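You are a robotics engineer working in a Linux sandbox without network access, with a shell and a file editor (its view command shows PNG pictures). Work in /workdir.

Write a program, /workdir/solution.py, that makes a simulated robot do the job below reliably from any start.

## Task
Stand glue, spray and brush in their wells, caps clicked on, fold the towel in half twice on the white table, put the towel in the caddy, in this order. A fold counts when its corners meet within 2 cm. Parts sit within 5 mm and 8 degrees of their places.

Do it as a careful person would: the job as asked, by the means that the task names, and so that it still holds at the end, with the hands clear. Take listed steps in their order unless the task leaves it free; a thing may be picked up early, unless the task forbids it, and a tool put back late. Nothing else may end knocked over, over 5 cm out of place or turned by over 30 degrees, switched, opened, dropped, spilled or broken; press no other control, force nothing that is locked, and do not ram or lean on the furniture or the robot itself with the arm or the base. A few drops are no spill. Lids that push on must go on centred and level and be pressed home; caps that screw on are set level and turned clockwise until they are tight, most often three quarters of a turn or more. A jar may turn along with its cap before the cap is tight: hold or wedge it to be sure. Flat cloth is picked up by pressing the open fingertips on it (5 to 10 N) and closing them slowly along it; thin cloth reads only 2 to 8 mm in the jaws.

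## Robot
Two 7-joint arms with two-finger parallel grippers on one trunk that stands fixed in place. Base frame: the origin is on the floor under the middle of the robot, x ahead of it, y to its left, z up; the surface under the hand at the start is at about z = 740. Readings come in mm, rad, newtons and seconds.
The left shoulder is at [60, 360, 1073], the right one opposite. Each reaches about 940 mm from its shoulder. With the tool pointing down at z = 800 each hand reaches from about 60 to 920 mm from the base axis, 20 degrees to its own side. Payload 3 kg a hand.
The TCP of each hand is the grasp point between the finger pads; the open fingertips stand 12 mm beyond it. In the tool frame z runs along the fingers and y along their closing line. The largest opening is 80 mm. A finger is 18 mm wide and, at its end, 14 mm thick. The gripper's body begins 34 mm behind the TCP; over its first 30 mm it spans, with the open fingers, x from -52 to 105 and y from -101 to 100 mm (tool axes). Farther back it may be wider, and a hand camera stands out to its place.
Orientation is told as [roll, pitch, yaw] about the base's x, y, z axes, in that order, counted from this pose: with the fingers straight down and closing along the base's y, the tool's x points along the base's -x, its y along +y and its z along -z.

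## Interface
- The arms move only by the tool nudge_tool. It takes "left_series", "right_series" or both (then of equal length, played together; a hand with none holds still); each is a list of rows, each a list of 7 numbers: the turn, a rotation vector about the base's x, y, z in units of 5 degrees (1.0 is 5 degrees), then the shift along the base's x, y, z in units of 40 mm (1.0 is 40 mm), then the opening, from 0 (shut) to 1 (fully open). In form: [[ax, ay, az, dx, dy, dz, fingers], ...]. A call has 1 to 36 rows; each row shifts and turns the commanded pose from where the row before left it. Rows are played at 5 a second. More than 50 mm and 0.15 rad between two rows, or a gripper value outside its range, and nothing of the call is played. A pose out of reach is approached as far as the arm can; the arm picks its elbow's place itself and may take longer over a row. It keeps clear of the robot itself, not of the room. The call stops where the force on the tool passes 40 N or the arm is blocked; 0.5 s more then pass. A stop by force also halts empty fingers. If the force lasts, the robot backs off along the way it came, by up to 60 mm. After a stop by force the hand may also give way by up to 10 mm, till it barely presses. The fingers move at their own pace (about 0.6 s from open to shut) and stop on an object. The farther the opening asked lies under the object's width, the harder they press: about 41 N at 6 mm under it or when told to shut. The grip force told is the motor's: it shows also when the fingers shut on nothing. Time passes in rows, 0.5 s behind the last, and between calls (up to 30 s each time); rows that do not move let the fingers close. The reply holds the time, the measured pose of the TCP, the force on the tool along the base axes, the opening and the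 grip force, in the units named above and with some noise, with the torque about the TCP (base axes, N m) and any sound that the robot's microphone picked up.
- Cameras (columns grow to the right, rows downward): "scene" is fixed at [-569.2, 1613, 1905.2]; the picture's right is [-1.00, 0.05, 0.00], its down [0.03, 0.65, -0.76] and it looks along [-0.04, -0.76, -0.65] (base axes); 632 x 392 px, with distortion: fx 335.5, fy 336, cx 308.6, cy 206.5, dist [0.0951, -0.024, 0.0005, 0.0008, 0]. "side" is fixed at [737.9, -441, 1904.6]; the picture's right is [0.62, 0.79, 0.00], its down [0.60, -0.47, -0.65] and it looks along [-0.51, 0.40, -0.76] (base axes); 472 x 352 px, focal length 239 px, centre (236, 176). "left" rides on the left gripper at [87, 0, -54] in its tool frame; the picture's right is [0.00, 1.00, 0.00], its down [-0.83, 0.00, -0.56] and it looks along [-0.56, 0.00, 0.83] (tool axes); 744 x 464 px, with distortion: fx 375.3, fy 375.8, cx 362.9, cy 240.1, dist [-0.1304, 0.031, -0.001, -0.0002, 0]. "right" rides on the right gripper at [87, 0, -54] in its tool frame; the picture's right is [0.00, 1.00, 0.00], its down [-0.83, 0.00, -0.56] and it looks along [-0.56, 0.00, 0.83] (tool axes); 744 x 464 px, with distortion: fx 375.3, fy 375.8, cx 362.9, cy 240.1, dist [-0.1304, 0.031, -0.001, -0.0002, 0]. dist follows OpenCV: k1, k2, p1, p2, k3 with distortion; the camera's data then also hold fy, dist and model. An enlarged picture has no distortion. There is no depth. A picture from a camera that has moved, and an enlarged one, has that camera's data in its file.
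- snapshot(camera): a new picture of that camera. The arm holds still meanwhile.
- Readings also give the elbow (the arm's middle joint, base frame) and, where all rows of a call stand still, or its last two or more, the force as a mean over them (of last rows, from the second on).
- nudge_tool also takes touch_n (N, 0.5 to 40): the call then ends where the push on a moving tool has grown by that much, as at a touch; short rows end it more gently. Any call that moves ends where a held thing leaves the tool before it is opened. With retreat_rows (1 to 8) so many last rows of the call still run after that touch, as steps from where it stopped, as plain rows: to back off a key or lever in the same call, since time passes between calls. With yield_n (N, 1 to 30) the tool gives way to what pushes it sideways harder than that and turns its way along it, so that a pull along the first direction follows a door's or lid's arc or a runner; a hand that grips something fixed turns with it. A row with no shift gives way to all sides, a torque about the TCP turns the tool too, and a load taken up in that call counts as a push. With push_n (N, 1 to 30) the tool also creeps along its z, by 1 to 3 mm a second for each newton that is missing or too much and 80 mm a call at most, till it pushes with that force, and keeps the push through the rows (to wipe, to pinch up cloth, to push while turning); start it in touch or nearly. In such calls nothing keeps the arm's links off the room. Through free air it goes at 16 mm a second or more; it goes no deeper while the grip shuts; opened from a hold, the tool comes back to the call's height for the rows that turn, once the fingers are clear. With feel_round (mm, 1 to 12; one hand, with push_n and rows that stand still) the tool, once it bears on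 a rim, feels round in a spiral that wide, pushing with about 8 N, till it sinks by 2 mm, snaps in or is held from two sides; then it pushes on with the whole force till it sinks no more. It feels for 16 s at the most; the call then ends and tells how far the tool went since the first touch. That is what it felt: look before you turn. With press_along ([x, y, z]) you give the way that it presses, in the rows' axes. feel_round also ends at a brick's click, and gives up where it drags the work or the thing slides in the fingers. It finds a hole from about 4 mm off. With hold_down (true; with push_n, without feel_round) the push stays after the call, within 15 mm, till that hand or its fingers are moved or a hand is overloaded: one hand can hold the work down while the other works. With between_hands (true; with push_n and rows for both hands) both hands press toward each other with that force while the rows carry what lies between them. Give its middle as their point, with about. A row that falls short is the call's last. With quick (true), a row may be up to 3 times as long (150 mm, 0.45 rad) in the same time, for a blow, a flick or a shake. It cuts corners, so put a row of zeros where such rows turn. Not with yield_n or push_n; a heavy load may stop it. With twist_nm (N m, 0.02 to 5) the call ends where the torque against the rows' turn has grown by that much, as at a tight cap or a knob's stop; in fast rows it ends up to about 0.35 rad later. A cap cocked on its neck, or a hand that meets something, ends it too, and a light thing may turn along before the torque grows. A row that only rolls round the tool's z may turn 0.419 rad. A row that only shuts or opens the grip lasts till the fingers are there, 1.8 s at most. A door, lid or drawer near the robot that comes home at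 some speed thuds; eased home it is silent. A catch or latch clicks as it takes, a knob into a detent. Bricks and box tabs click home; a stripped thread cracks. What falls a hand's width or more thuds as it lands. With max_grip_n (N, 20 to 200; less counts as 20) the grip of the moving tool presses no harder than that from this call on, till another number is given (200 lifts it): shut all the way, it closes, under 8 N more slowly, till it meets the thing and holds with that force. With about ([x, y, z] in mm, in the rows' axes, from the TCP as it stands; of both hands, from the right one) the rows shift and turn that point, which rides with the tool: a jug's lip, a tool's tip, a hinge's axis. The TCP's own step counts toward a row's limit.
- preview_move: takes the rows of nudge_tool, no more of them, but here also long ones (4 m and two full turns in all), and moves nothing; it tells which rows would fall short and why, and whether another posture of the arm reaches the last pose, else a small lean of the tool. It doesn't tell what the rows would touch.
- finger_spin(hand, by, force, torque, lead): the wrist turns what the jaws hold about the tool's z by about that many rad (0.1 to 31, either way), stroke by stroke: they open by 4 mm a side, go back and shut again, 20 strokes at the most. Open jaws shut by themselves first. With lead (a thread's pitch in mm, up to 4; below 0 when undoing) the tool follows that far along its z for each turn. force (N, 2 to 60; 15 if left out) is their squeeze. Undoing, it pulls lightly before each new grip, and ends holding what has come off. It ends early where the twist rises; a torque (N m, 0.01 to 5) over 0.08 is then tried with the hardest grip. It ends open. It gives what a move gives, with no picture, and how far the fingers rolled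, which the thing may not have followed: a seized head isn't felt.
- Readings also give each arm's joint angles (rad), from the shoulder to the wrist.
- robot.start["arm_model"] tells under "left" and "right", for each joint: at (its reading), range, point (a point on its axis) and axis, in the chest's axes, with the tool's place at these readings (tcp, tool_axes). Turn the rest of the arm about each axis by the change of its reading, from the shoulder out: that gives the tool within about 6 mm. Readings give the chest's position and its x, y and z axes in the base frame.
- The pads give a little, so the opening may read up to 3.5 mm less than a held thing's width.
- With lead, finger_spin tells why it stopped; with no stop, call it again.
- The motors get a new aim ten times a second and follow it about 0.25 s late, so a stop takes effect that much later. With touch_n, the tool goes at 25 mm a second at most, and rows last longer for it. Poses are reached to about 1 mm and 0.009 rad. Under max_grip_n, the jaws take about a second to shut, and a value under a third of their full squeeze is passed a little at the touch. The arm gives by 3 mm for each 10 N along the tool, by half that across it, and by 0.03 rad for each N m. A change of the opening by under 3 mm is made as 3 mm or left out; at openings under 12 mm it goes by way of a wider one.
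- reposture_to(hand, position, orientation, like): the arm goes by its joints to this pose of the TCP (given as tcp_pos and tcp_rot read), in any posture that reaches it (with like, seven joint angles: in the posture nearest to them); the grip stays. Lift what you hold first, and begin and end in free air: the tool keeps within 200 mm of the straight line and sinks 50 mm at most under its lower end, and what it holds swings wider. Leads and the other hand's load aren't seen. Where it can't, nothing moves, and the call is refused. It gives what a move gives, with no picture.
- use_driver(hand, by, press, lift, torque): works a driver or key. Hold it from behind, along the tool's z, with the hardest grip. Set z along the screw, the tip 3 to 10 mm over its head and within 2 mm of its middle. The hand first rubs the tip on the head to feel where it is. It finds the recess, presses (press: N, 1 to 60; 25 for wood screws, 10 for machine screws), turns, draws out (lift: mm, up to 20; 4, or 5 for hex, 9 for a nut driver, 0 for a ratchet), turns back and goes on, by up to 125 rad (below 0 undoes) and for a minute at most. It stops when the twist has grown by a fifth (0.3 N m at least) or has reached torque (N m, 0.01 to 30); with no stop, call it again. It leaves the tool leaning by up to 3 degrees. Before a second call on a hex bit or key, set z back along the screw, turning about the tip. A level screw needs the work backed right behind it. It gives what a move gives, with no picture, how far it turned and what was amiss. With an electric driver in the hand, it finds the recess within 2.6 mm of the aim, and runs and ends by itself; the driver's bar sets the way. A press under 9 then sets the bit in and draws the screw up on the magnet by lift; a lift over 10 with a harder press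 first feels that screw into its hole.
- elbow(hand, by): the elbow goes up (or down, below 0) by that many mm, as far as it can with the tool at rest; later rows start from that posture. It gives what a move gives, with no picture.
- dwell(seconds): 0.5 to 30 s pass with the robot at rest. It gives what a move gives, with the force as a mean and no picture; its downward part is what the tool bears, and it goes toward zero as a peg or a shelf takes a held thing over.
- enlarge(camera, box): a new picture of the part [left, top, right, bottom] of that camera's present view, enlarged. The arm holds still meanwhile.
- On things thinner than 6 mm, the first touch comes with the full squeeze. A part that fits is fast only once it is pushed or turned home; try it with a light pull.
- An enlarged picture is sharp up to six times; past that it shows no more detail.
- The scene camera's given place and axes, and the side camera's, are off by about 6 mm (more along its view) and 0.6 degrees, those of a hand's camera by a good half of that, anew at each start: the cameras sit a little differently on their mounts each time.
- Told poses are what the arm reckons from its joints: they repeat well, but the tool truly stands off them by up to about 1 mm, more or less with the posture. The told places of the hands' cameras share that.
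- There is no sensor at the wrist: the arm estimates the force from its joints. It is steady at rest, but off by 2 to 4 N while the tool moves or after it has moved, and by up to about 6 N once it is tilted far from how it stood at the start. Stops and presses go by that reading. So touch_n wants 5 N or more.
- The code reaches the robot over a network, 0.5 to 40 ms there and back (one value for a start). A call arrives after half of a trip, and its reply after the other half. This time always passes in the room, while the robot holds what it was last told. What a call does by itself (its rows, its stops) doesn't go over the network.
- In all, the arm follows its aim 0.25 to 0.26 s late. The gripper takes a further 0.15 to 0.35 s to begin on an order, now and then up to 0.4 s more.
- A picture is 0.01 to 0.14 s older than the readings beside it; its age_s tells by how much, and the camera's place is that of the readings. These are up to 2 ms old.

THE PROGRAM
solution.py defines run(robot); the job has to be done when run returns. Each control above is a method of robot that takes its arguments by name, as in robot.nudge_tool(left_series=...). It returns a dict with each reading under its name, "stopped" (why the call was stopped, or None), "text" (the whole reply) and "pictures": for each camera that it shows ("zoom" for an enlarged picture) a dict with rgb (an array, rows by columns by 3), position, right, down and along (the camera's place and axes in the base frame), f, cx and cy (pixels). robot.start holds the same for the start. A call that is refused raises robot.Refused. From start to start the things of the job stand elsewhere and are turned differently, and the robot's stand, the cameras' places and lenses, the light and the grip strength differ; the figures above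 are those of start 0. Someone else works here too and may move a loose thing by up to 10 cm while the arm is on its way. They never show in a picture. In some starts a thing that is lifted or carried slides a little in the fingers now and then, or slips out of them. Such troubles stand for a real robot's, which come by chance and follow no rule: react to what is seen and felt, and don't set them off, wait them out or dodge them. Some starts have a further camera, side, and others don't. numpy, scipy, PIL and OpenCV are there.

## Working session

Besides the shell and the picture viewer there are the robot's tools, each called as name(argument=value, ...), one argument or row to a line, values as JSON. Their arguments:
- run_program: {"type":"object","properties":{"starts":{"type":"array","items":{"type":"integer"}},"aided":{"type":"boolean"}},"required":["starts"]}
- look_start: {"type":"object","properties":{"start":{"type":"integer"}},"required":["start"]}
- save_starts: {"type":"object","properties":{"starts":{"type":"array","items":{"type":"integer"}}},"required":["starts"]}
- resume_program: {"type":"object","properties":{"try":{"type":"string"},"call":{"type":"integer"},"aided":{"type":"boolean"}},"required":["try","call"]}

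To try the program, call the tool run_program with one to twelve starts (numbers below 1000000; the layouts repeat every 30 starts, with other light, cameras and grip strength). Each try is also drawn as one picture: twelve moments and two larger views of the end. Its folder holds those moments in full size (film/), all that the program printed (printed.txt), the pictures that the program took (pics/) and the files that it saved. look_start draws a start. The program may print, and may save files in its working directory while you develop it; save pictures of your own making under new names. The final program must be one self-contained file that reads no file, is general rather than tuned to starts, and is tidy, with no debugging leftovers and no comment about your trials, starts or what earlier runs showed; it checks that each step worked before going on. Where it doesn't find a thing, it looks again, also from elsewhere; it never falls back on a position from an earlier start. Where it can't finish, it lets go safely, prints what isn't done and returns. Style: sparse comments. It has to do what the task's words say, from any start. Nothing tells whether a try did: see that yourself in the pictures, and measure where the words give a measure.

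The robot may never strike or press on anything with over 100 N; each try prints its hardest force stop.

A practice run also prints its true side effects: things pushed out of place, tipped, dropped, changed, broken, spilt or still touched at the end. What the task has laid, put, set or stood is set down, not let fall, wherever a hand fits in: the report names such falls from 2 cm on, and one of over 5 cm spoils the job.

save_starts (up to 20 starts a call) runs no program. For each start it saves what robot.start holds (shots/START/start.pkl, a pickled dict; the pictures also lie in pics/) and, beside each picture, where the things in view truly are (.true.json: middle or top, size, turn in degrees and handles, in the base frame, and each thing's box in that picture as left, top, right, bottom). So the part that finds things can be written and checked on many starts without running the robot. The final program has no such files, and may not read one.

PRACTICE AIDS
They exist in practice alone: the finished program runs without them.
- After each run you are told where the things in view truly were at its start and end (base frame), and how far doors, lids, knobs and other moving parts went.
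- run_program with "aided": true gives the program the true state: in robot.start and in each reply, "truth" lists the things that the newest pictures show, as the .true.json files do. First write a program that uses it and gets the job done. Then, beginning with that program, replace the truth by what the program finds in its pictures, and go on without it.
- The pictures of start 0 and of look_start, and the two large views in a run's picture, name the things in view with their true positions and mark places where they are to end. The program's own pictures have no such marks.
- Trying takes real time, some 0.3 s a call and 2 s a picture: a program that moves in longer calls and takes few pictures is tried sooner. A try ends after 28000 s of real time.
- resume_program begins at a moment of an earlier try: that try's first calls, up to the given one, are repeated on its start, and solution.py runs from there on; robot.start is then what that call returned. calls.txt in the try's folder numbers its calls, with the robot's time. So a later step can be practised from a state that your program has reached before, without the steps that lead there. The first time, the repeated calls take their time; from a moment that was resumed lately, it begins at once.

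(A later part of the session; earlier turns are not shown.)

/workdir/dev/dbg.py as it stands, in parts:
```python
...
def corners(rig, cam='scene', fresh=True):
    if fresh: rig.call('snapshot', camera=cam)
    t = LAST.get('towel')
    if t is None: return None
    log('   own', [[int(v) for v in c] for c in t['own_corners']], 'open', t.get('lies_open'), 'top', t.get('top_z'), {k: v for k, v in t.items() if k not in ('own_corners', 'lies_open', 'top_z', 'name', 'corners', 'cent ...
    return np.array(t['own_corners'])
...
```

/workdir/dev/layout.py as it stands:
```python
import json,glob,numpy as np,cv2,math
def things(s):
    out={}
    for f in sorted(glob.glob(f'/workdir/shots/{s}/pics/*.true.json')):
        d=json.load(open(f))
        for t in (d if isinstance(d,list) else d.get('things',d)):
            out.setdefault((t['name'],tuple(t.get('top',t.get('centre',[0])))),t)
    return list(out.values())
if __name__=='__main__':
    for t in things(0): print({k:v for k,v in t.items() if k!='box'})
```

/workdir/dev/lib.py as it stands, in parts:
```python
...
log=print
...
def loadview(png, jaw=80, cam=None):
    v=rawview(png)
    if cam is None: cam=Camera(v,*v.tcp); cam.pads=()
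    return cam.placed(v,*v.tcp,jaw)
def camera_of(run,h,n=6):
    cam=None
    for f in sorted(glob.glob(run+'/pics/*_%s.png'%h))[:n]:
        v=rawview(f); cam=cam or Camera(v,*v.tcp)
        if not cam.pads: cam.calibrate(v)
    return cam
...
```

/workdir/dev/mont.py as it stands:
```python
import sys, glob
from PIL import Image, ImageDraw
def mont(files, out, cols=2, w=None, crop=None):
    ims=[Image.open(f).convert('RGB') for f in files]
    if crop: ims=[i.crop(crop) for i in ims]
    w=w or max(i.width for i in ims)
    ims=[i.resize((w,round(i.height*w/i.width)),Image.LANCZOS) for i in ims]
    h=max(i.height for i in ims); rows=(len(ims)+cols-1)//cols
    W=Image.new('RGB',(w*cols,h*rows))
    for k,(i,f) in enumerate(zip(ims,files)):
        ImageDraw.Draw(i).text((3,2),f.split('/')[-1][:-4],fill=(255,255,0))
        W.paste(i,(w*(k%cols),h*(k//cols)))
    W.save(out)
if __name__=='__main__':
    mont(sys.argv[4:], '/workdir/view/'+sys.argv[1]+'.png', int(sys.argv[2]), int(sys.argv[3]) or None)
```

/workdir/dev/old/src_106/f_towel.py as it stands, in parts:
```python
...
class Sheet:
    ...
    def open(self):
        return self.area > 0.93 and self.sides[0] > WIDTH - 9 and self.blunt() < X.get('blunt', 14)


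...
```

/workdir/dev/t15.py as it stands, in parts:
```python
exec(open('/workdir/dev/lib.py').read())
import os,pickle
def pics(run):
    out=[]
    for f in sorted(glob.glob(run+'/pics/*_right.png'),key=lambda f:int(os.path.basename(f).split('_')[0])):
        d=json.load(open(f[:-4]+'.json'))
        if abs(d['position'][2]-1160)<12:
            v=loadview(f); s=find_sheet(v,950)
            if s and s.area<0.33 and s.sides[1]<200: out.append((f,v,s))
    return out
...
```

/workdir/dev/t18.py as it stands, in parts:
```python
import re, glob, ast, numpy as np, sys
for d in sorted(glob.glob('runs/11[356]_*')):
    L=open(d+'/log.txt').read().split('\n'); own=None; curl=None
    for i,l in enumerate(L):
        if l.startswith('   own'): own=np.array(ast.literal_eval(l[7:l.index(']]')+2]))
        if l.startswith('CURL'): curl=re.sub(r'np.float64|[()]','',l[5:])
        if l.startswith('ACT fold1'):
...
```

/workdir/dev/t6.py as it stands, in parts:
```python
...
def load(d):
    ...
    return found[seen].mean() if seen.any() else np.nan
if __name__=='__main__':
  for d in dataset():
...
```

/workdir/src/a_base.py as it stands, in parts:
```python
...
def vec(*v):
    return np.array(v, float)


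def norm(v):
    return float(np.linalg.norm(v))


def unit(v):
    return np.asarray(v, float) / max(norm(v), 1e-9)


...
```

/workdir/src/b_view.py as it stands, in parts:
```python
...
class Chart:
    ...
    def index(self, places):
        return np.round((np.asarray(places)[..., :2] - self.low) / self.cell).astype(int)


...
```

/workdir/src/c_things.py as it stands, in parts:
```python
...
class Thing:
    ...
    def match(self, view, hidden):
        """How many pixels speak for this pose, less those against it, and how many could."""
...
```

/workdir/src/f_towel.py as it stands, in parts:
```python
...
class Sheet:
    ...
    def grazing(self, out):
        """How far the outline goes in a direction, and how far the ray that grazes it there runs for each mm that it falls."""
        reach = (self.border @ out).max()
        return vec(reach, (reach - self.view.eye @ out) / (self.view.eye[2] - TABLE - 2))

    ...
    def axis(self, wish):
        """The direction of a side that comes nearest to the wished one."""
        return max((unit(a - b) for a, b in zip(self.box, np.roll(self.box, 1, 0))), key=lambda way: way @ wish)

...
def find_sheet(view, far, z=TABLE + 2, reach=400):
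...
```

```bash
cd /workdir && cat dev/lib.py; cat > dev/t19.py <<'EOF'
exec(open('/workdir/dev/lib.py').read())
import os,re,ast
def cases(pat):
    for d in sorted(glob.glob(pat)):
        L=open(d+'/log.txt').read().split('\n'); own=None; snap=None; top=None
        for l in L:
            m=re.match(r"#(\d+) snapshot .*'right'",l)
            if m: snap=int(m[1])
            if l.startswith('   own'): own=np.array(ast.literal_eval(l[7:l.index(']]')+2])); top=snap
            if l.startswith('CURL'): yield d,top,snap,own,l
if __name__=='__main__':
    for c in cases('runs/11[356]_*'): print(c[0],c[1],c[2],os.path.exists('%s/pics/%03d_right.png'%(c[0],c[2])),c[3][:,2]-740)
EOF
python3 dev/t19.py | tail -40; ls runs/116_start51/pics
```

```text
import sys,pickle,json,glob,time
from PIL import Image
for f in ('a_base','b_view','c_things','d_bench','f_towel'): exec(open('/workdir/src/%s.py'%f).read())
log=print
np.set_printoptions(precision=2,suppress=True,linewidth=170)
NOM=(vec(86.7,0,-53.5), np.array([[0,1,0],[-0.827,0,-0.5622],[-0.5622,0,0.827]]).T)
def rawview(png):
    d=json.load(open(png[:-4]+'.json')); d['rgb']=np.array(Image.open(png).convert('RGB'))
    v=View(d); R=Rotation.from_matrix(v.axes@NOM[1].T).as_matrix(); v.tcp=(v.eye-R@NOM[0],R)
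    return v
def loadview(png, jaw=80, cam=None):
    v=rawview(png)
    if cam is None: cam=Camera(v,*v.tcp); cam.pads=()
    return cam.placed(v,*v.tcp,jaw)
def camera_of(run,h,n=6):
    cam=None
    for f in sorted(glob.glob(run+'/pics/*_%s.png'%h))[:n]:
        v=rawview(f); cam=cam or Camera(v,*v.tcp)
        if not cam.pads: cam.calibrate(v)
    return cam
def draw(v,things=(),caddy=None,k=2):
    im=cv2.resize(v.rgb,None,fx=k,fy=k,interpolation=cv2.INTER_CUBIC)
    for t in things:
        if t is None: continue
        pts,_=t.contour(v)
        for p in v.project(t.place(pts)): cv2.circle(im,(int((p[0]+.5)*k),int((p[1]+.5)*k)),1,(255,255,0),-1)
    if caddy:
        for p in v.project(caddy.points(v)): cv2.circle(im,(int((p[0]+.5)*k),int((p[1]+.5)*k)),1,(0,255,0),-1)
    return im
COL={'blue':(0,0,160),'purple':(200,0,255),'green':(0,255,0),'red':(255,0,0),'yellow':(255,255,0),'orange':(255,128,0),'white':(200,200,200)}
def toneimg(v):
    im=np.zeros_like(v.rgb)
    for k,c in COL.items(): im[v.tones[k]]=c
    im[~v.open]//=3
    return im
def true_layout(s):
    src = open('/workdir/dev/layout.py').read().split("if __name__")[0]; ns = {}; exec(src, ns)
    T = ns['things'](s); b = Bench(None)
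    t = [u for u in T if u['name'] == 'white table'][0]['top']; b.near, b.far, b.right = t[0] - 398, t[0] + 180, t[1] - 338
    c = [u for u in T if u['name'] == 'caddy' and 'top' in u][0]; b.caddy = Caddy((*c['top'][:2], c['yaw'])); b.done = set(ORDER)
    return b
runs/115_start54 1371 1375 False [7 1 4 1]
runs/115_start54 1394 1398 False [ 1 17  5 14]
runs/115_start54 1637 1641 False [ 6 16  1 15]
runs/115_start54 1691 1695 False [ 6 17  1 15]
runs/115_start54 1714 1718 False [6 1 6 1]
runs/115_start54 1737 1741 False [10 13  2 15]
runs/115_start55 257 261 False [ 5 10  1 11]
runs/115_start56 248 252 False [ 2 11  6  9]
runs/115_start56 338 342 False [12  9 10 13]
runs/115_start57 220 224 False [11  1  2 12]
runs/115_start58 219 223 False [ 1  7  2 12]
runs/115_start58 360 364 False [8 1 1 1]
runs/115_start58 549 553 False [ 7 13 13 12]
runs/115_start58 572 576 False [6 1 3 1]
runs/115_start59 225 229 True [10  4  4 15]
runs/115_start60 243 247 False [ 1 14 11  1]
runs/115_start61 237 241 False [ 1  1  8 13]
runs/115_start61 368 372 False [ 8 11  8 11]
runs/115_start61 391 395 False [ 1  1 10  7]
runs/115_start62 317 321 False [ 6  1 12  8]
runs/115_start62 345 349 False [ 6 13  1  1]
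runs/115_start62 368 372 False [ 5  1  4 14]
runs/115_start62 391 395 False [4 9 5 1]
runs/115_start62 619 623 False [ 9  1  1 20]
runs/115_start63 321 325 False [1 1 1 1]
runs/115_start64 287 291 False [ 1  8  9 13]
runs/115_start64 422 426 False [ 1 21 11 12]
runs/115_start65 249 253 True [10  1  5 16]
runs/115_start65 400 404 False [ 1 18  3  1]
runs/115_start65 632 636 False [ 1 16  4  1]
runs/116_start40 44 48 False [6 1 3 1]
runs/116_start50 94 98 False [10  1  3 13]
runs/116_start51 111 115 False [ 5 14 17 14]
runs/116_start52 44 48 False [ 6 10  1  1]
runs/116_start57 44 48 False [ 4 10  2  1]
runs/116_start58 44 48 False [ 1  7  3 11]
runs/116_start59 66 70 False [ 2 11 13 15]
runs/116_start59 89 93 False [11  1  1  5]
runs/116_start65 57 61 False [ 9 17 14 11]
runs/116_start65 80 84 False [1 1 1 1]
000_left.json
000_left.png
000_right.json
000_right.png
000_scene.json
000_scene.png
000_side.json
000_side.png
002_scene.json
002_scene.png
007_right.json
007_right.png
033_right.json
033_right.png
057_right.json
057_right.png
084_right.json
084_right.png
112_right.json
112_right.png
140_right.json
140_right.png
144_right.json
144_right.png
145_scene.json
145_scene.png
153_scene.json
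153_scene.png
156_scene.json
156_scene.png
159_scene.json
159_scene.png
166_right.json
166_right.png
167_scene.json
167_scene.png
173_scene.json
173_scene.png
178_scene.json
178_scene.png
180_scene.json
180_scene.png
182_scene.json
182_scene.png
187_scene.json
187_scene.png
189_scene.json
189_scene.png
191_left.json
191_left.png
195_scene.json
195_scene.png
197_scene.json
197_scene.png
200_scene.json
200_scene.png
203_right.json
203_right.png
```

```bash
cd /workdir && cat > dev/t20.py <<'EOF'
exec(open('/workdir/dev/t19.py').read().split('if __name')[0])
out=[]
for d in sorted(glob.glob('runs/11[356]_*')):
    cs=list(cases(d))
    for f in sorted(glob.glob(d+'/pics/*_right.json'),key=lambda f:int(os.path.basename(f).split('_')[0])):
        j=json.load(open(f)); n=int(os.path.basename(f).split('_')[0])
        if abs(j['position'][2]-1020)<5 and j['along'][0]<-0.4:
            c=min(cs,key=lambda c:abs(c[2]-n),default=None)
            if c: print(f,c[2],c[3][np.argsort(c[3][:,0])][:2].tolist(),re.sub(r'np.float64|[()]','',c[4]))
EOF
python3 dev/t20.py
```

```text
runs/113_start42/pics/511_right.json 520 [[386, -385, 744], [395, -68, 741]] CURL [-1.7, 1.8] shear -1 False
runs/113_start42/pics/535_right.json 520 [[386, -385, 744], [395, -68, 741]] CURL [-1.7, 1.8] shear -1 False
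runs/113_start42/pics/559_right.json 520 [[386, -385, 744], [395, -68, 741]] CURL [-1.7, 1.8] shear -1 False
runs/113_start44/pics/404_right.json 372 [[389, -367, 741], [392, -54, 741]] CURL [-5.8, 0.5] shear -2 False
runs/113_start45/pics/274_right.json 245 [[392, -408, 742], [398, -101, 741]] CURL [-21.2, 3.4] shear -4 False
runs/113_start46/pics/450_right.json 461 [[400, -402, 741], [419, -102, 763]] CURL [11.4, -9.5] shear -6 True
runs/113_start46/pics/501_right.json 515 [[426, -116, 760], [434, -422, 741]] CURL [9.3, -1.8] shear -3 True
runs/113_start46/pics/558_right.json 563 [[382, -404, 741], [406, -104, 757]] CURL [0.3, 0.1] shear -3 True
runs/113_start46/pics/584_right.json 563 [[382, -404, 741], [406, -104, 757]] CURL [0.3, 0.1] shear -3 True
runs/113_start46/pics/608_right.json 563 [[382, -404, 741], [406, -104, 757]] CURL [0.3, 0.1] shear -3 True
runs/113_start49/pics/317_right.json 308 [[386, -9, 741], [401, -326, 741]] CURL [-0.7, -3.5] shear 0 True
runs/113_start49/pics/341_right.json 308 [[386, -9, 741], [401, -326, 741]] CURL [-0.7, -3.5] shear 0 True
runs/113_start49/pics/516_right.json 526 [[380, -14, 741], [398, -314, 762]] CURL [-3.6, 9.0] shear 2 False
runs/113_start49/pics/540_right.json 526 [[380, -14, 741], [398, -314, 762]] CURL [-3.6, 9.0] shear 2 False
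runs/113_start49/pics/566_right.json 526 [[380, -14, 741], [398, -314, 762]] CURL [-3.6, 9.0] shear 2 False
runs/113_start49/pics/884_right.json 883 [[392, -309, 759], [394, -5, 741]] CURL [-4.0, 11.5] shear 0 True
runs/113_start49/pics/932_right.json 906 [[412, -328, 741], [418, -10, 746]] CURL [6.6, 2.2] shear 1 True
runs/113_start49/pics/955_right.json 906 [[412, -328, 741], [418, -10, 746]] CURL [6.6, 2.2] shear 1 True
runs/113_start49/pics/1098_right.json 1101 [[388, -298, 741], [409, 15, 746]] CURL [6.3, -13.6] shear 3 False
runs/113_start49/pics/1153_right.json 1101 [[388, -298, 741], [409, 15, 746]] CURL [6.3, -13.6] shear 3 False
runs/113_start50/pics/253_right.json 228 [[380, -43, 741], [386, -356, 743]] CURL [-0.7, -6.8] shear 6 True
runs/113_start51/pics/252_right.json 226 [[366, -434, 742], [377, -122, 741]] CURL [-10.6, -2.1] shear 10 False
runs/113_start51/pics/424_right.json 390 [[384, -171, 741], [424, -482, 741]] CURL [-8.0, 0.5] shear 0 False
runs/113_start52/pics/269_right.json 241 [[385, -294, 741], [386, 19, 741]] CURL [-0.9, -14.4] shear -1 True
runs/113_start52/pics/454_right.json 417 [[395, -230, 754], [464, 70, 753]] CURL [-1.3, -4.5] shear 3 True
runs/113_start53/pics/282_right.json 255 [[392, 26, 741], [398, -288, 741]] CURL [-1.3, -6.5] shear 7 False
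runs/115_start54/pics/326_right.json 292 [[390, -446, 741], [409, -137, 742]] CURL [5.5, -21.2] shear -1 False
runs/115_start54/pics/540_right.json 497 [[383, -414, 757], [400, -106, 750]] CURL [-0.4, 5.0] shear -11 False
runs/115_start54/pics/911_right.json 858 [[384, -388, 743], [407, -81, 741]] CURL [-3.3, -18.2] shear 9 False
runs/115_start54/pics/1247_right.json 1206 [[388, -414, 754], [393, -99, 745]] CURL [-6.9, 5.1] shear 3 False
runs/115_start54/pics/1271_right.json 1206 [[388, -414, 754], [393, -99, 745]] CURL [-6.9, 5.1] shear 3 False
runs/115_start54/pics/1419_right.json 1398 [[383, -113, 741], [391, -425, 757]] CURL [4.7, 5.6] shear 0 False
runs/115_start54/pics/1443_right.json 1398 [[383, -113, 741], [391, -425, 757]] CURL [4.7, 5.6] shear 0 False
runs/115_start54/pics/1466_right.json 1398 [[383, -113, 741], [391, -425, 757]] CURL [4.7, 5.6] shear 0 False
runs/115_start54/pics/1711_right.json 1718 [[387, -417, 741], [389, -102, 746]] CURL [9.1, -2.6] shear 4 False
runs/115_start54/pics/1766_right.json 1741 [[383, -428, 742], [389, -120, 753]] CURL [8.9, 3.2] shear -2 False
runs/115_start54/pics/1789_right.json 1741 [[383, -428, 742], [389, -120, 753]] CURL [8.9, 3.2] shear -2 False
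runs/115_start54/pics/1812_right.json 1741 [[383, -428, 742], [389, -120, 753]] CURL [8.9, 3.2] shear -2 False
runs/115_start55/pics/292_right.json 261 [[379, -357, 741], [387, -43, 751]] CURL [4.2, -1.1] shear 5 False
runs/115_start56/pics/281_right.json 252 [[385, -423, 751], [386, -117, 742]] CURL [-2.6, 3.0] shear -2 False
runs/115_start56/pics/375_right.json 342 [[384, -430, 750], [388, -121, 749]] CURL [5.3, 2.9] shear -1 False
runs/115_start57/pics/249_right.json 224 [[384, -424, 741], [388, -112, 742]] CURL [1.6, 5.1] shear -4 False
runs/115_start58/pics/248_right.json 223 [[368, -89, 752], [381, -405, 742]] CURL [1.6, -1.6] shear 3 False
runs/115_start58/pics/397_right.json 364 [[378, -74, 741], [389, -387, 741]] CURL [-0.5, 0.1] shear 7 False
runs/115_start58/pics/592_right.json 576 [[384, -383, 741], [400, -71, 743]] CURL [-2.0, -4.1] shear 0 False
runs/115_start58/pics/616_right.json 576 [[384, -383, 741], [400, -71, 743]] CURL [-2.0, -4.1] shear 0 False
runs/115_start59/pics/255_right.json 229 [[387, -435, 744], [389, -121, 744]] CURL [5.5, -5.5] shear -1 False
runs/115_start60/pics/275_right.json 247 [[382, -357, 741], [393, -43, 741]] CURL [-3.0, -1.7] shear 0 False
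runs/115_start61/pics/268_right.json 241 [[381, -403, 741], [384, -87, 741]] CURL [-4.1, 0.4] shear 2 False
runs/115_start61/pics/405_right.json 395 [[384, -397, 747], [390, -80, 741]] CURL [-1.4, -0.5] shear 1 False
runs/115_start61/pics/430_right.json 395 [[384, -397, 747], [390, -80, 741]] CURL [-1.4, -0.5] shear 1 False
runs/115_start62/pics/357_right.json 349 [[372, -443, 753], [398, -137, 746]] CURL [1.7, 10.3] shear 7 False
runs/115_start62/pics/387_right.json 395 [[384, -467, 749], [387, -154, 744]] CURL [0.0, 6.7] shear 6 False
runs/115_start62/pics/411_right.json 395 [[384, -467, 749], [387, -154, 744]] CURL [0.0, 6.7] shear 6 False
runs/115_start62/pics/435_right.json 395 [[384, -467, 749], [387, -154, 744]] CURL [0.0, 6.7] shear 6 False
runs/115_start62/pics/671_right.json 623 [[384, -451, 741], [400, -164, 741]] CURL [6.6, -2.8] shear 6 False
runs/115_start63/pics/357_right.json 325 [[403, -426, 741], [427, -112, 741]] CURL [-3.3, -4.0] shear 2 False
runs/115_start64/pics/324_right.json 291 [[369, -475, 741], [390, -169, 748]] CURL [-8.0, -0.9] shear -3 False
runs/115_start64/pics/464_right.json 426 [[395, -446, 752], [419, -144, 741]] CURL [-3.0, -2.0] shear 3 False
runs/115_start65/pics/279_right.json 253 [[385, -259, 741], [401, 53, 745]] CURL [-6.0, -1.5] shear -7 False
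runs/115_start65/pics/439_right.json 404 [[378, -257, 743], [391, 54, 758]] CURL [1.8, 3.5] shear -9 False
runs/115_start65/pics/678_right.json 636 [[398, -290, 744], [418, 17, 756]] CURL [-1.0, 1.2] shear -10 False
runs/116_start40/pics/062_right.json 48 [[384, -331, 743], [387, -24, 741]] CURL [3.5, 0.3] shear -4 False
runs/116_start50/pics/122_right.json 98 [[383, -39, 743], [389, -351, 741]] CURL [-5.3, -13.3] shear -1 False
runs/116_start51/pics/144_right.json 115 [[384, -430, 745], [414, -123, 754]] CURL [-4.9, 2.2] shear 2 False
runs/116_start52/pics/064_right.json 48 [[383, -293, 741], [388, 18, 741]] CURL [-5.1, -2.2] shear -9 True
runs/116_start57/pics/063_right.json 48 [[385, -426, 742], [390, -117, 741]] CURL [-4.0, -0.8] shear 2 False
runs/116_start58/pics/063_right.json 48 [[369, -79, 751], [384, -392, 743]] CURL [-0.4, -3.9] shear 6 False
runs/116_start59/pics/089_right.json 93 [[383, -438, 741], [397, -126, 741]] CURL [-0.3, 1.2] shear -1 False
runs/116_start59/pics/117_right.json 93 [[383, -438, 741], [397, -126, 741]] CURL [-0.3, 1.2] shear -1 False
runs/116_start65/pics/079_right.json 84 [[385, -273, 741], [389, 38, 741]] CURL [-9.1, -1.9] shear -2 False
runs/116_start65/pics/107_right.json 84 [[385, -273, 741], [389, 38, 741]] CURL [-9.1, -1.9] shear -2 False
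```

```bash
cd /workdir && python3 dev/mont.py m 2 744 runs/115_start65/pics/439_right.png runs/115_start65/pics/678_right.png runs/116_start51/pics/144_right.png runs/115_start54/pics/540_right.png runs/116_start58/pics/063_right.png runs/115_start60/pics/275_right.png
```

```text
(no output)
```

View /workdir/view/m.png

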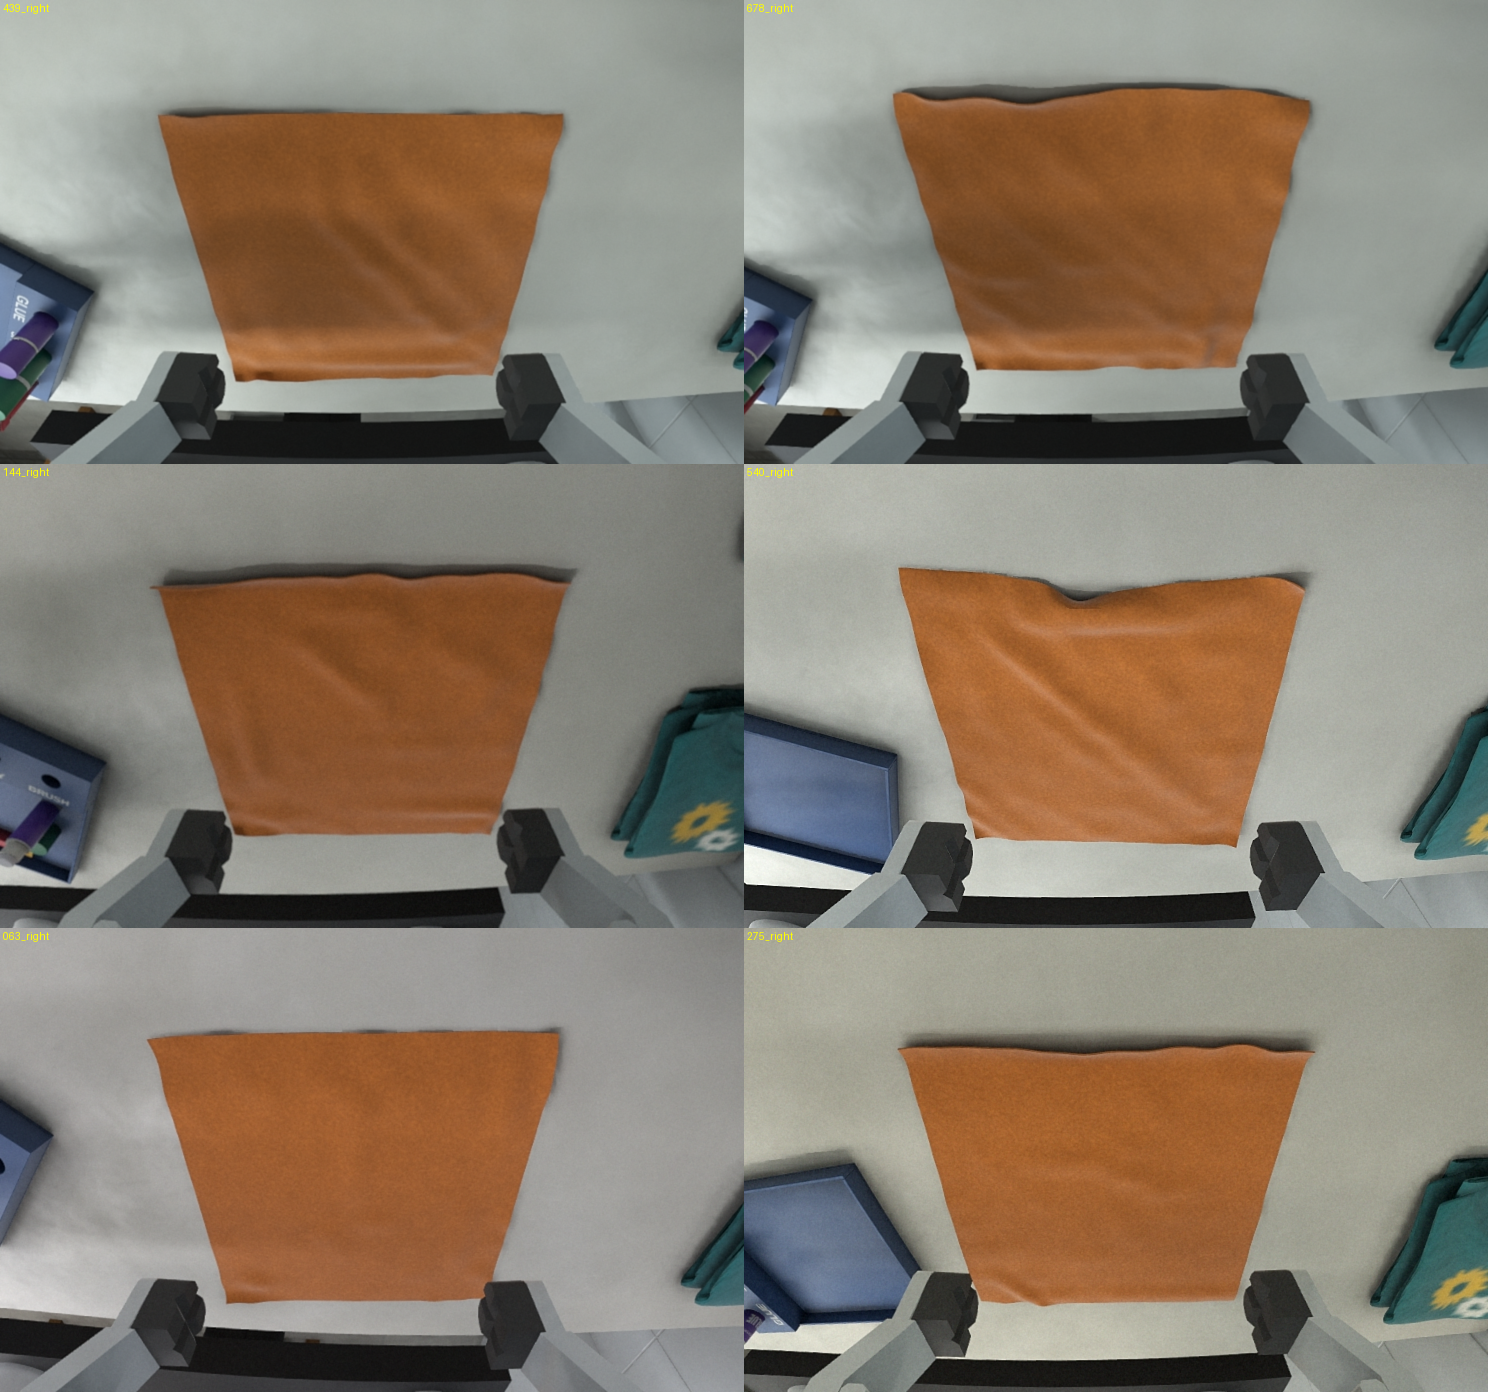

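```bash
cd /workdir && cat src/b_view.py | sed -n 1,200p
```

```text
# ---------------------------------------------------------------- pictures

class View:
    """A picture with its camera model."""

    def __init__(self, picture):
        self.rgb = np.ascontiguousarray(picture["rgb"][..., :3], dtype=np.uint8)
        self.eye = vec(*picture["position"])
        self.axes = Rotation.from_matrix(np.array([picture[k] for k in ("right", "down", "along")]).T).as_matrix()
        self.lens = np.array([[picture["f"], 0, picture["cx"]], [0, picture.get("fy", picture["f"]), picture["cy"]], [0, 0, 1]])
        self.dist = vec(*picture.get("dist", [0] * 5))
        self.open = np.ones(self.rgb.shape[:2], bool)
        self.image = balanced(self.rgb)
        self.tones = tones(self.image)

    def project(self, points):
        q = (np.asarray(points, float) - self.eye) @ self.axes
        depth = np.maximum(q[..., 2], 1e-3)
        x, y = np.clip(q[..., 0] / depth, -2, 2), np.clip(q[..., 1] / depth, -2, 2)
        k1, k2, p1, p2, k3 = self.dist
        r = x * x + y * y
        gain = 1 + r * (k1 + r * (k2 + r * k3))
        u = x * gain + 2 * p1 * x * y + p2 * (r + 2 * x * x)
        v = y * gain + p1 * (r + 2 * y * y) + 2 * p2 * x * y
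        return np.stack([self.lens[0, 0] * u + self.lens[0, 2], self.lens[1, 1] * v + self.lens[1, 2]], -1)

    def rays(self, pixels):
        pixels = np.asarray(pixels, float).reshape(-1, 1, 2)
        flat = cv2.undistortPointsIter(pixels, self.lens, self.dist, None, None, (cv2.TERM_CRITERIA_COUNT, 20, 0))
        return np.c_[flat.reshape(-1, 2), np.ones(len(flat))] @ self.axes.T

    def on_level(self, pixels, z):
        rays = self.rays(pixels)
        return self.eye + rays * ((z - self.eye[2]) / rays[:, 2:])

    def sample(self, image, points, outside=0):
        uv = self.project(points).astype(np.float32)
        return cv2.remap(image, uv[..., 0], uv[..., 1], cv2.INTER_LINEAR, borderValue=outside)

    def edges(self, pixels, normals, reach, hidden=None, rising=False):
        """The sharpest edge near each pixel along its normal, and whether there is one."""
        steps = np.arange(-reach - 2, reach + 2.01, 0.25)
        grid = (pixels[:, None] + normals[:, None] * steps[:, None]).astype(np.float32)
        profile = cv2.remap(np.sqrt(self.image), grid[..., 0], grid[..., 1], cv2.INTER_CUBIC)
        slope = 4 * ndimage.gaussian_filter1d(profile, 3, axis=1, order=1)[:, 8:-8]
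        sharp = slope.sum(2) / 3 ** 0.5 if rising else np.linalg.norm(slope, axis=2)
        best = sharp.argmax(1)
        clear = (self.open if hidden is None else self.open & ~hidden).astype(np.uint8)
        seen = cv2.remap(clear, grid[..., 0], grid[..., 1], cv2.INTER_NEAREST).all(1)
        found = seen & (best > 0) & (best < sharp.shape[1] - 1) & (sharp.max(1) > 0.025)
        return pixels + normals * steps[8:-8][best][:, None], found, seen


class Camera:
    """A hand camera, whose true seat on the gripper is found from the outline of the open pads."""

    PADS = np.array([(6.7, s * (40 + d), 11.4, 0, -1) for s in (-1, 1) for d in (2, 3.5, 5, 6.5, 8)]
                    + [(x, s * 40, z, -s, 0) for s in (-1, 1)
                       for x, z in ((-4.4, 11.4), (-5.6, 10.9), (-6.5, 10.2), (-7.1, 9.2), (-7.6, 8.1))])
    SPREAD = vec(2.2, 2.2, 4.2, 0.005, 0.005, 0.005)

    def __init__(self, view, p, axes):
        self.told = (view.eye - p) @ axes, axes.T @ view.axes
        self.error, self.pads, self.tuned = np.zeros(6), None, False

    def seat(self, view, error, p=np.zeros(3), axes=np.eye(3)):
        """Moves the view to where the camera is with that error, which counts in likely spreads."""
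        (eye, own), error = self.told, error * self.SPREAD
        view.eye, view.axes = p + axes @ (eye + own @ error[:3]), axes @ own @ spun(error[3:])
        return view

    def misfit(self, view, error, edges, found):
        return np.sum((self.seat(view, error).project(self.PADS[:, :3]) - edges) * self.PADS[:, 3:], 1)[found]

    def calibrate(self, view):
        light, normals = np.log(view.image.max(2) + 0.05), self.PADS[:, 3:]

        def pads(q):
            return self.seat(view, q).project(self.PADS[:, :3])

        def contrast(q):
            inner, outer = (ndimage.map_coordinates(light, (pads(q) + d * normals).T[::-1], order=1) for d in (-5, 5))
            return np.minimum(outer - inner, 0.5).sum() - 0.5 * np.sum(inner > -0.7) - 0.05 * q @ q

        q = max((0.8 * vec(*q, 0, 0, 0) for q in itertools.product(range(-5, 6), repeat=3)), key=contrast)
        for reach in (8, 4):
            seen = view.edges(pads(q), normals, reach, rising=True)[:2]
            q = least_squares(lambda z: np.r_[2 * np.arcsinh(self.misfit(view, z, *seen)), z], q).x
        if np.sum(abs(self.misfit(view, q, *seen)) < 0.8) >= 18:
            self.error, self.pads = q, seen

    def tune(self, views, caddy):
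        """Fits the seat and the empty caddy's pose together to pictures from different sides."""
        guesses, z = [caddy.snapped(view)[0] for view in views], np.r_[self.error, caddy.pose]

        def misfit(z):
            parts = [3 * self.misfit(views[0], z[:6], *self.pads)] if self.pads else []
            for view, (normals, edges, found, _) in zip(views, seen):
                self.seat(view, z[:6], *view.tool)
                parts.append(np.sum((view.project(Caddy(z[6:]).points(view)) - edges) * normals, 1)[found])
            return np.concatenate(parts)

        for reach in (5, 3, 2):
            seen = [guess.observe(view, reach, None) for guess, view in zip(guesses, views)]
            z = least_squares(lambda z: np.r_[misfit(z), 2 * z[:6]], z, loss="soft_l1", f_scale=0.2 * reach).x
            good, guesses = abs(misfit(z)) < 1.3, [Caddy(z[6:])] * len(views)
        log('  tune', good.sum(), len(good), (z[:6] * self.SPREAD * (1, 1, 1, 57, 57, 57)).round(2), z[6:].round(1))  #D
        if good.sum() > max(150 * len(views), 0.8 * len(good)):
            self.error, self.tuned = z[:6], True
        for view in views:
            self.seat(view, self.error, *view.tool)

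    def placed(self, view, p, axes, opening):
        """The view from where the camera truly is, with the fingers masked."""
        if opening > FULL - 1 and not (self.pads or self.tuned):
            self.calibrate(view)
        view.tool = p, axes
        self.seat(view, self.error, p, axes)
        half = max(opening / 2 - 2.5, 0)
        (left, v), (right, _) = view.project(p + np.array([[11, -half, 13], [11, half, 13]]) @ axes.T).astype(int)
        view.open[max(v - 4, 0):, :left + 1] = view.open[max(v - 4, 0):, right:] = False
        return view


class Chart:
    """A level grid on the table: rows run along x, columns along y."""

    def __init__(self, low, high, cell):
        self.low, self.cell = vec(*low[:2]), cell
        self.x, self.y = np.meshgrid(np.arange(low[0], high[0], cell), np.arange(low[1], high[1], cell), indexing="ij")

    def points(self, z):
        return np.dstack([self.x, self.y, np.full(self.x.shape, z)])

    def place(self, contour):
        return self.low + self.cell * np.asarray(contour, float).reshape(-1, 2)[:, ::-1]

    def index(self, places):
        return np.round((np.asarray(places)[..., :2] - self.low) / self.cell).astype(int)


def balanced(rgb):
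    """The picture with its bright, dull parts (the table) made neutral grey of level 1."""
    image = rgb.astype(np.float32)
    top, low = image.max(2), image.min(2)
    dull = (top - low < 0.3 * top) & (top < 250)
    if dull.sum() < 500:
        return image / 160
    bright = dull & (top >= np.percentile(top[dull], 55))
    return image / np.median(image[bright], axis=0)


def tones(image):
    """Masks of the colours that matter."""
    r, g, b = np.moveaxis(cv2.GaussianBlur(image, (0, 0), 0.7), -1, 0) + 0.01
    top, low = np.maximum.reduce([r, g, b]), np.minimum.reduce([r, g, b])
    return {
        "blue": (b > 1.45 * r) & (b > 1.2 * g) & (g > 1.1 * r),
        "purple": (r > 1.06 * g) & (b > np.where(top > 0.4, 1.2, 1.35) * g) & (b > 1.08 * r),
        "green": (g > 1.5 * r) & (g > 0.95 * b) | (g > 1.17 * r) & (g > 1.1 * b),
        "red": (r > 1.9 * g) & (r > 1.6 * b) & (g < 1.2 * b),
        "pink": (r > 1.15 * g) & (g < 1.15 * b),
        "yellow": (g > 1.3 * b) & (g > 0.55 * r) & (g < 1.1 * r),
        "orange": (b < 0.62 * r) & (g < 0.74 * r) & (g - b > 0.05 * r),
        "white": (low > 0.72 * top) & (top > 0.3),
    }


def blobs(mask, least):
    count, labels, stats, _ = cv2.connectedComponentsWithStats(mask.astype(np.uint8), connectivity=4)
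    order = sorted(range(1, count), key=lambda k: -stats[k, cv2.CC_STAT_AREA])
    return [labels == k for k in order if stats[k, cv2.CC_STAT_AREA] >= least]


def outline(mask):
    contours, _ = cv2.findContours(mask.astype(np.uint8), cv2.RETR_EXTERNAL, cv2.CHAIN_APPROX_NONE)
    return max(contours, key=len).reshape(-1, 2)
```

```bash
cd /workdir && cat > dev/t21.py <<'EOF'
exec(open('/workdir/dev/t19.py').read().split('if __name')[0])
for d in sorted(glob.glob('runs/11[356]_*')):
    cs=list(cases(d)); prev=None; cam=None
    for f in sorted(glob.glob(d+'/pics/*_right.json'),key=lambda f:int(os.path.basename(f).split('_')[0])):
        j=json.load(open(f)); n=int(os.path.basename(f).split('_')[0])
        if abs(j['position'][2]-1020)<5 and j['along'][0]<-0.4 and prev and n-prev[0]<6:
            cam=cam or camera_of(d,'right')
            a=find_sheet(loadview(prev[1],80,cam),1000); v=loadview(f[:-5]+'.png',80,cam); v.open=np.ones_like(v.open)
            b=find_sheet(v,1000,reach=520)
            c=min(cs,key=lambda c:np.linalg.norm(c[3][:,None,:2]-a.corners[None,:,:2],axis=2).min(1).sum())
            way=a.axis(vec(1,0,0)); row=[]
            for k in sorted(a.box,key=lambda p:p@way)[:2]:
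                out=unit(k-a.middle); g=b.grazing(out)-a.grazing(out)
                t=c[3][np.linalg.norm(c[3][:,:2]-k[:2],axis=1).argmin()]
                row.append((round(k[1]),int(t[2]-740),round(2+g[0]/g[1],1)))
            print(f[5:],sorted(row))
        prev=(n,f[:-5]+'.png')
EOF
python3 dev/t21.py | sed 's/np.float64//g'
```

```text
113_start42/pics/511_right.json [(-385, 13, (3.3)), (-69, 4, (4.6))]
113_start42/pics/535_right.json [(-397, 1, (-8.5)), (-80, 12, (14.1))]
113_start42/pics/559_right.json [(-388, 4, (-3.9)), (-71, 1, (1.7))]
113_start44/pics/404_right.json [(-365, 1, (-3.6)), (-49, 1, (3.9))]
113_start45/pics/274_right.json [(-410, 2, (-3.9)), (-97, 1, (-3.8))]
113_start46/pics/450_right.json [(-417, 11, (6.0)), (-101, 22, (17.3))]
113_start46/pics/501_right.json [(-407, 1, (-2.7)), (-89, 23, (17.7))]
113_start46/pics/558_right.json [(-425, 1, (-4.3)), (-106, 20, (15.4))]
113_start46/pics/584_right.json [(-391, 17, (11.6)), (-74, 5, (0.4))]
113_start46/pics/608_right.json [(-405, 1, (-2.8)), (-86, 17, (9.4))]
113_start49/pics/317_right.json [(-319, 10, (9.8)), (-4, 1, (4.1))]
113_start49/pics/341_right.json [(-329, 1, (12.2)), (-9, 1, (-0.6))]
113_start49/pics/516_right.json [(-329, 22, (21.5)), (-13, 1, (1.1))]
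113_start49/pics/540_right.json [(-319, 1, (3.4)), (-4, 11, (10.5))]
113_start49/pics/566_right.json [(-332, 22, (20.2)), (-15, 1, (0.9))]
113_start49/pics/884_right.json [(-328, 21, (20.7)), (-12, 1, (9.5))]
113_start49/pics/932_right.json [(-318, 19, (17.9)), (-2, 1, (2.8))]
113_start49/pics/955_right.json [(-326, 1, (2.1)), (-9, 6, (6.0))]
113_start49/pics/1098_right.json [(-307, 12, (12.7)), (9, 7, (6.7))]
113_start49/pics/1153_right.json [(-300, 1, (2.1)), (17, 6, (4.6))]
113_start50/pics/253_right.json [(-361, 3, (4.3)), (-43, 1, (-0.2))]
113_start51/pics/252_right.json [(-440, 2, (-2.6)), (-123, 1, (-5.4))]
113_start51/pics/424_right.json [(-487, 1, (-1.6)), (-173, 1, (-7.3))]
113_start52/pics/269_right.json [(-292, 1, (5.3)), (24, 1, (0.3))]
113_start52/pics/454_right.json [(-231, 14, (18.2)), (75, 13, (11.8))]
113_start53/pics/282_right.json [(-285, 1, (-0.1)), (26, 1, (1.8))]
115_start54/pics/326_right.json [(-448, 1, (-2.0)), (-137, 2, (4.9))]
115_start54/pics/540_right.json [(-419, 17, (16.6)), (-103, 10, (10.1))]
115_start54/pics/911_right.json [(-397, 3, (-4.1)), (-80, 1, (2.5))]
115_start54/pics/1247_right.json [(-437, 7, (5.4)), (-117, 13, (15.0))]
115_start54/pics/1271_right.json [(-415, 14, (14.0)), (-98, 5, (6.6))]
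115_start54/pics/1419_right.json [(-415, 20, (18.7)), (-99, 1, (3.1))]
115_start54/pics/1443_right.json [(-419, 4, (5.2)), (-103, 1, (13.6))]
115_start54/pics/1466_right.json [(-429, 17, (16.3)), (-114, 1, (4.3))]
115_start54/pics/1711_right.json [(-431, 1, (0.2)), (-112, 16, (17.2))]
115_start54/pics/1766_right.json [(-430, 2, (1.9)), (-111, 13, (18.2))]
115_start54/pics/1789_right.json [(-421, 1, (0.3)), (-102, 6, (7.6))]
115_start54/pics/1812_right.json [(-428, 2, (2.7)), (-108, 13, (13.0))]
115_start55/pics/292_right.json [(-360, 1, (-3.6)), (-43, 11, (9.4))]
115_start56/pics/281_right.json [(-435, 11, (8.9)), (-119, 2, (-1.9))]
115_start56/pics/375_right.json [(-433, 10, (7.5)), (-117, 9, (5.6))]
115_start57/pics/249_right.json [(-426, 1, (-1.2)), (-109, 2, (-0.8))]
115_start58/pics/248_right.json [(-406, 2, (-4.0)), (-89, 12, (7.1))]
115_start58/pics/397_right.json [(-393, 1, (-4.5)), (-74, 1, (-1.9))]
115_start58/pics/592_right.json [(-397, 7, (-2.1)), (-80, 13, (7.0))]
115_start58/pics/616_right.json [(-387, 1, (-2.0)), (-67, 3, (10.5))]
115_start59/pics/255_right.json [(-437, 4, (2.8)), (-119, 4, (4.4))]
115_start60/pics/275_right.json [(-356, 1, (-3.8)), (-40, 1, (1.2))]
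115_start61/pics/268_right.json [(-409, 1, (-5.8)), (-91, 1, (-0.8))]
115_start61/pics/405_right.json [(-437, 8, (1.0)), (-122, 11, (9.0))]
115_start61/pics/430_right.json [(-402, 7, (0.4)), (-85, 1, (-1.4))]
115_start62/pics/357_right.json [(-488, 12, (9.5)), (-170, 8, (9.9))]
115_start62/pics/387_right.json [(-453, 13, (10.0)), (-135, 6, (9.8))]
115_start62/pics/411_right.json [(-505, 4, (0.9)), (-191, 14, (15.5))]
115_start62/pics/435_right.json [(-473, 9, (6.5)), (-155, 4, (7.7))]
115_start62/pics/671_right.json [(-461, 1, (-3.8)), (-143, 1, (12.9))]
115_start63/pics/357_right.json [(-426, 1, (3.4)), (-112, 1, (4.0))]
115_start64/pics/324_right.json [(-475, 1, (0.0)), (-158, 8, (12.1))]
115_start64/pics/464_right.json [(-457, 12, (11.1)), (-141, 1, (5.6))]
115_start65/pics/279_right.json [(-259, 1, (-0.5)), (58, 5, (3.8))]
115_start65/pics/439_right.json [(-257, 3, (0.2)), (58, 18, (15.7))]
115_start65/pics/678_right.json [(-291, 4, (1.6)), (24, 16, (13.4))]
116_start40/pics/062_right.json [(-333, 3, (3.4)), (-18, 1, (5.0))]
116_start50/pics/122_right.json [(-352, 1, (2.0)), (-37, 3, (2.0))]
116_start51/pics/144_right.json [(-436, 5, (0.4)), (-119, 14, (6.3))]
116_start52/pics/064_right.json [(-292, 1, (7.1)), (22, 1, (0.6))]
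116_start57/pics/063_right.json [(-432, 2, (-0.9)), (-118, 1, (-1.4))]
116_start58/pics/063_right.json [(-394, 3, (0.7)), (-79, 11, (6.2))]
116_start59/pics/089_right.json [(-428, 2, (0.2)), (-114, 15, (17.1))]
116_start59/pics/117_right.json [(-442, 1, (0.3)), (-125, 1, (4.1))]
116_start65/pics/079_right.json [(-180, 17, (14.7)), (126, 14, (13.8))]
116_start65/pics/107_right.json [(-274, 1, (-2.8)), (41, 1, (0.8))]
```

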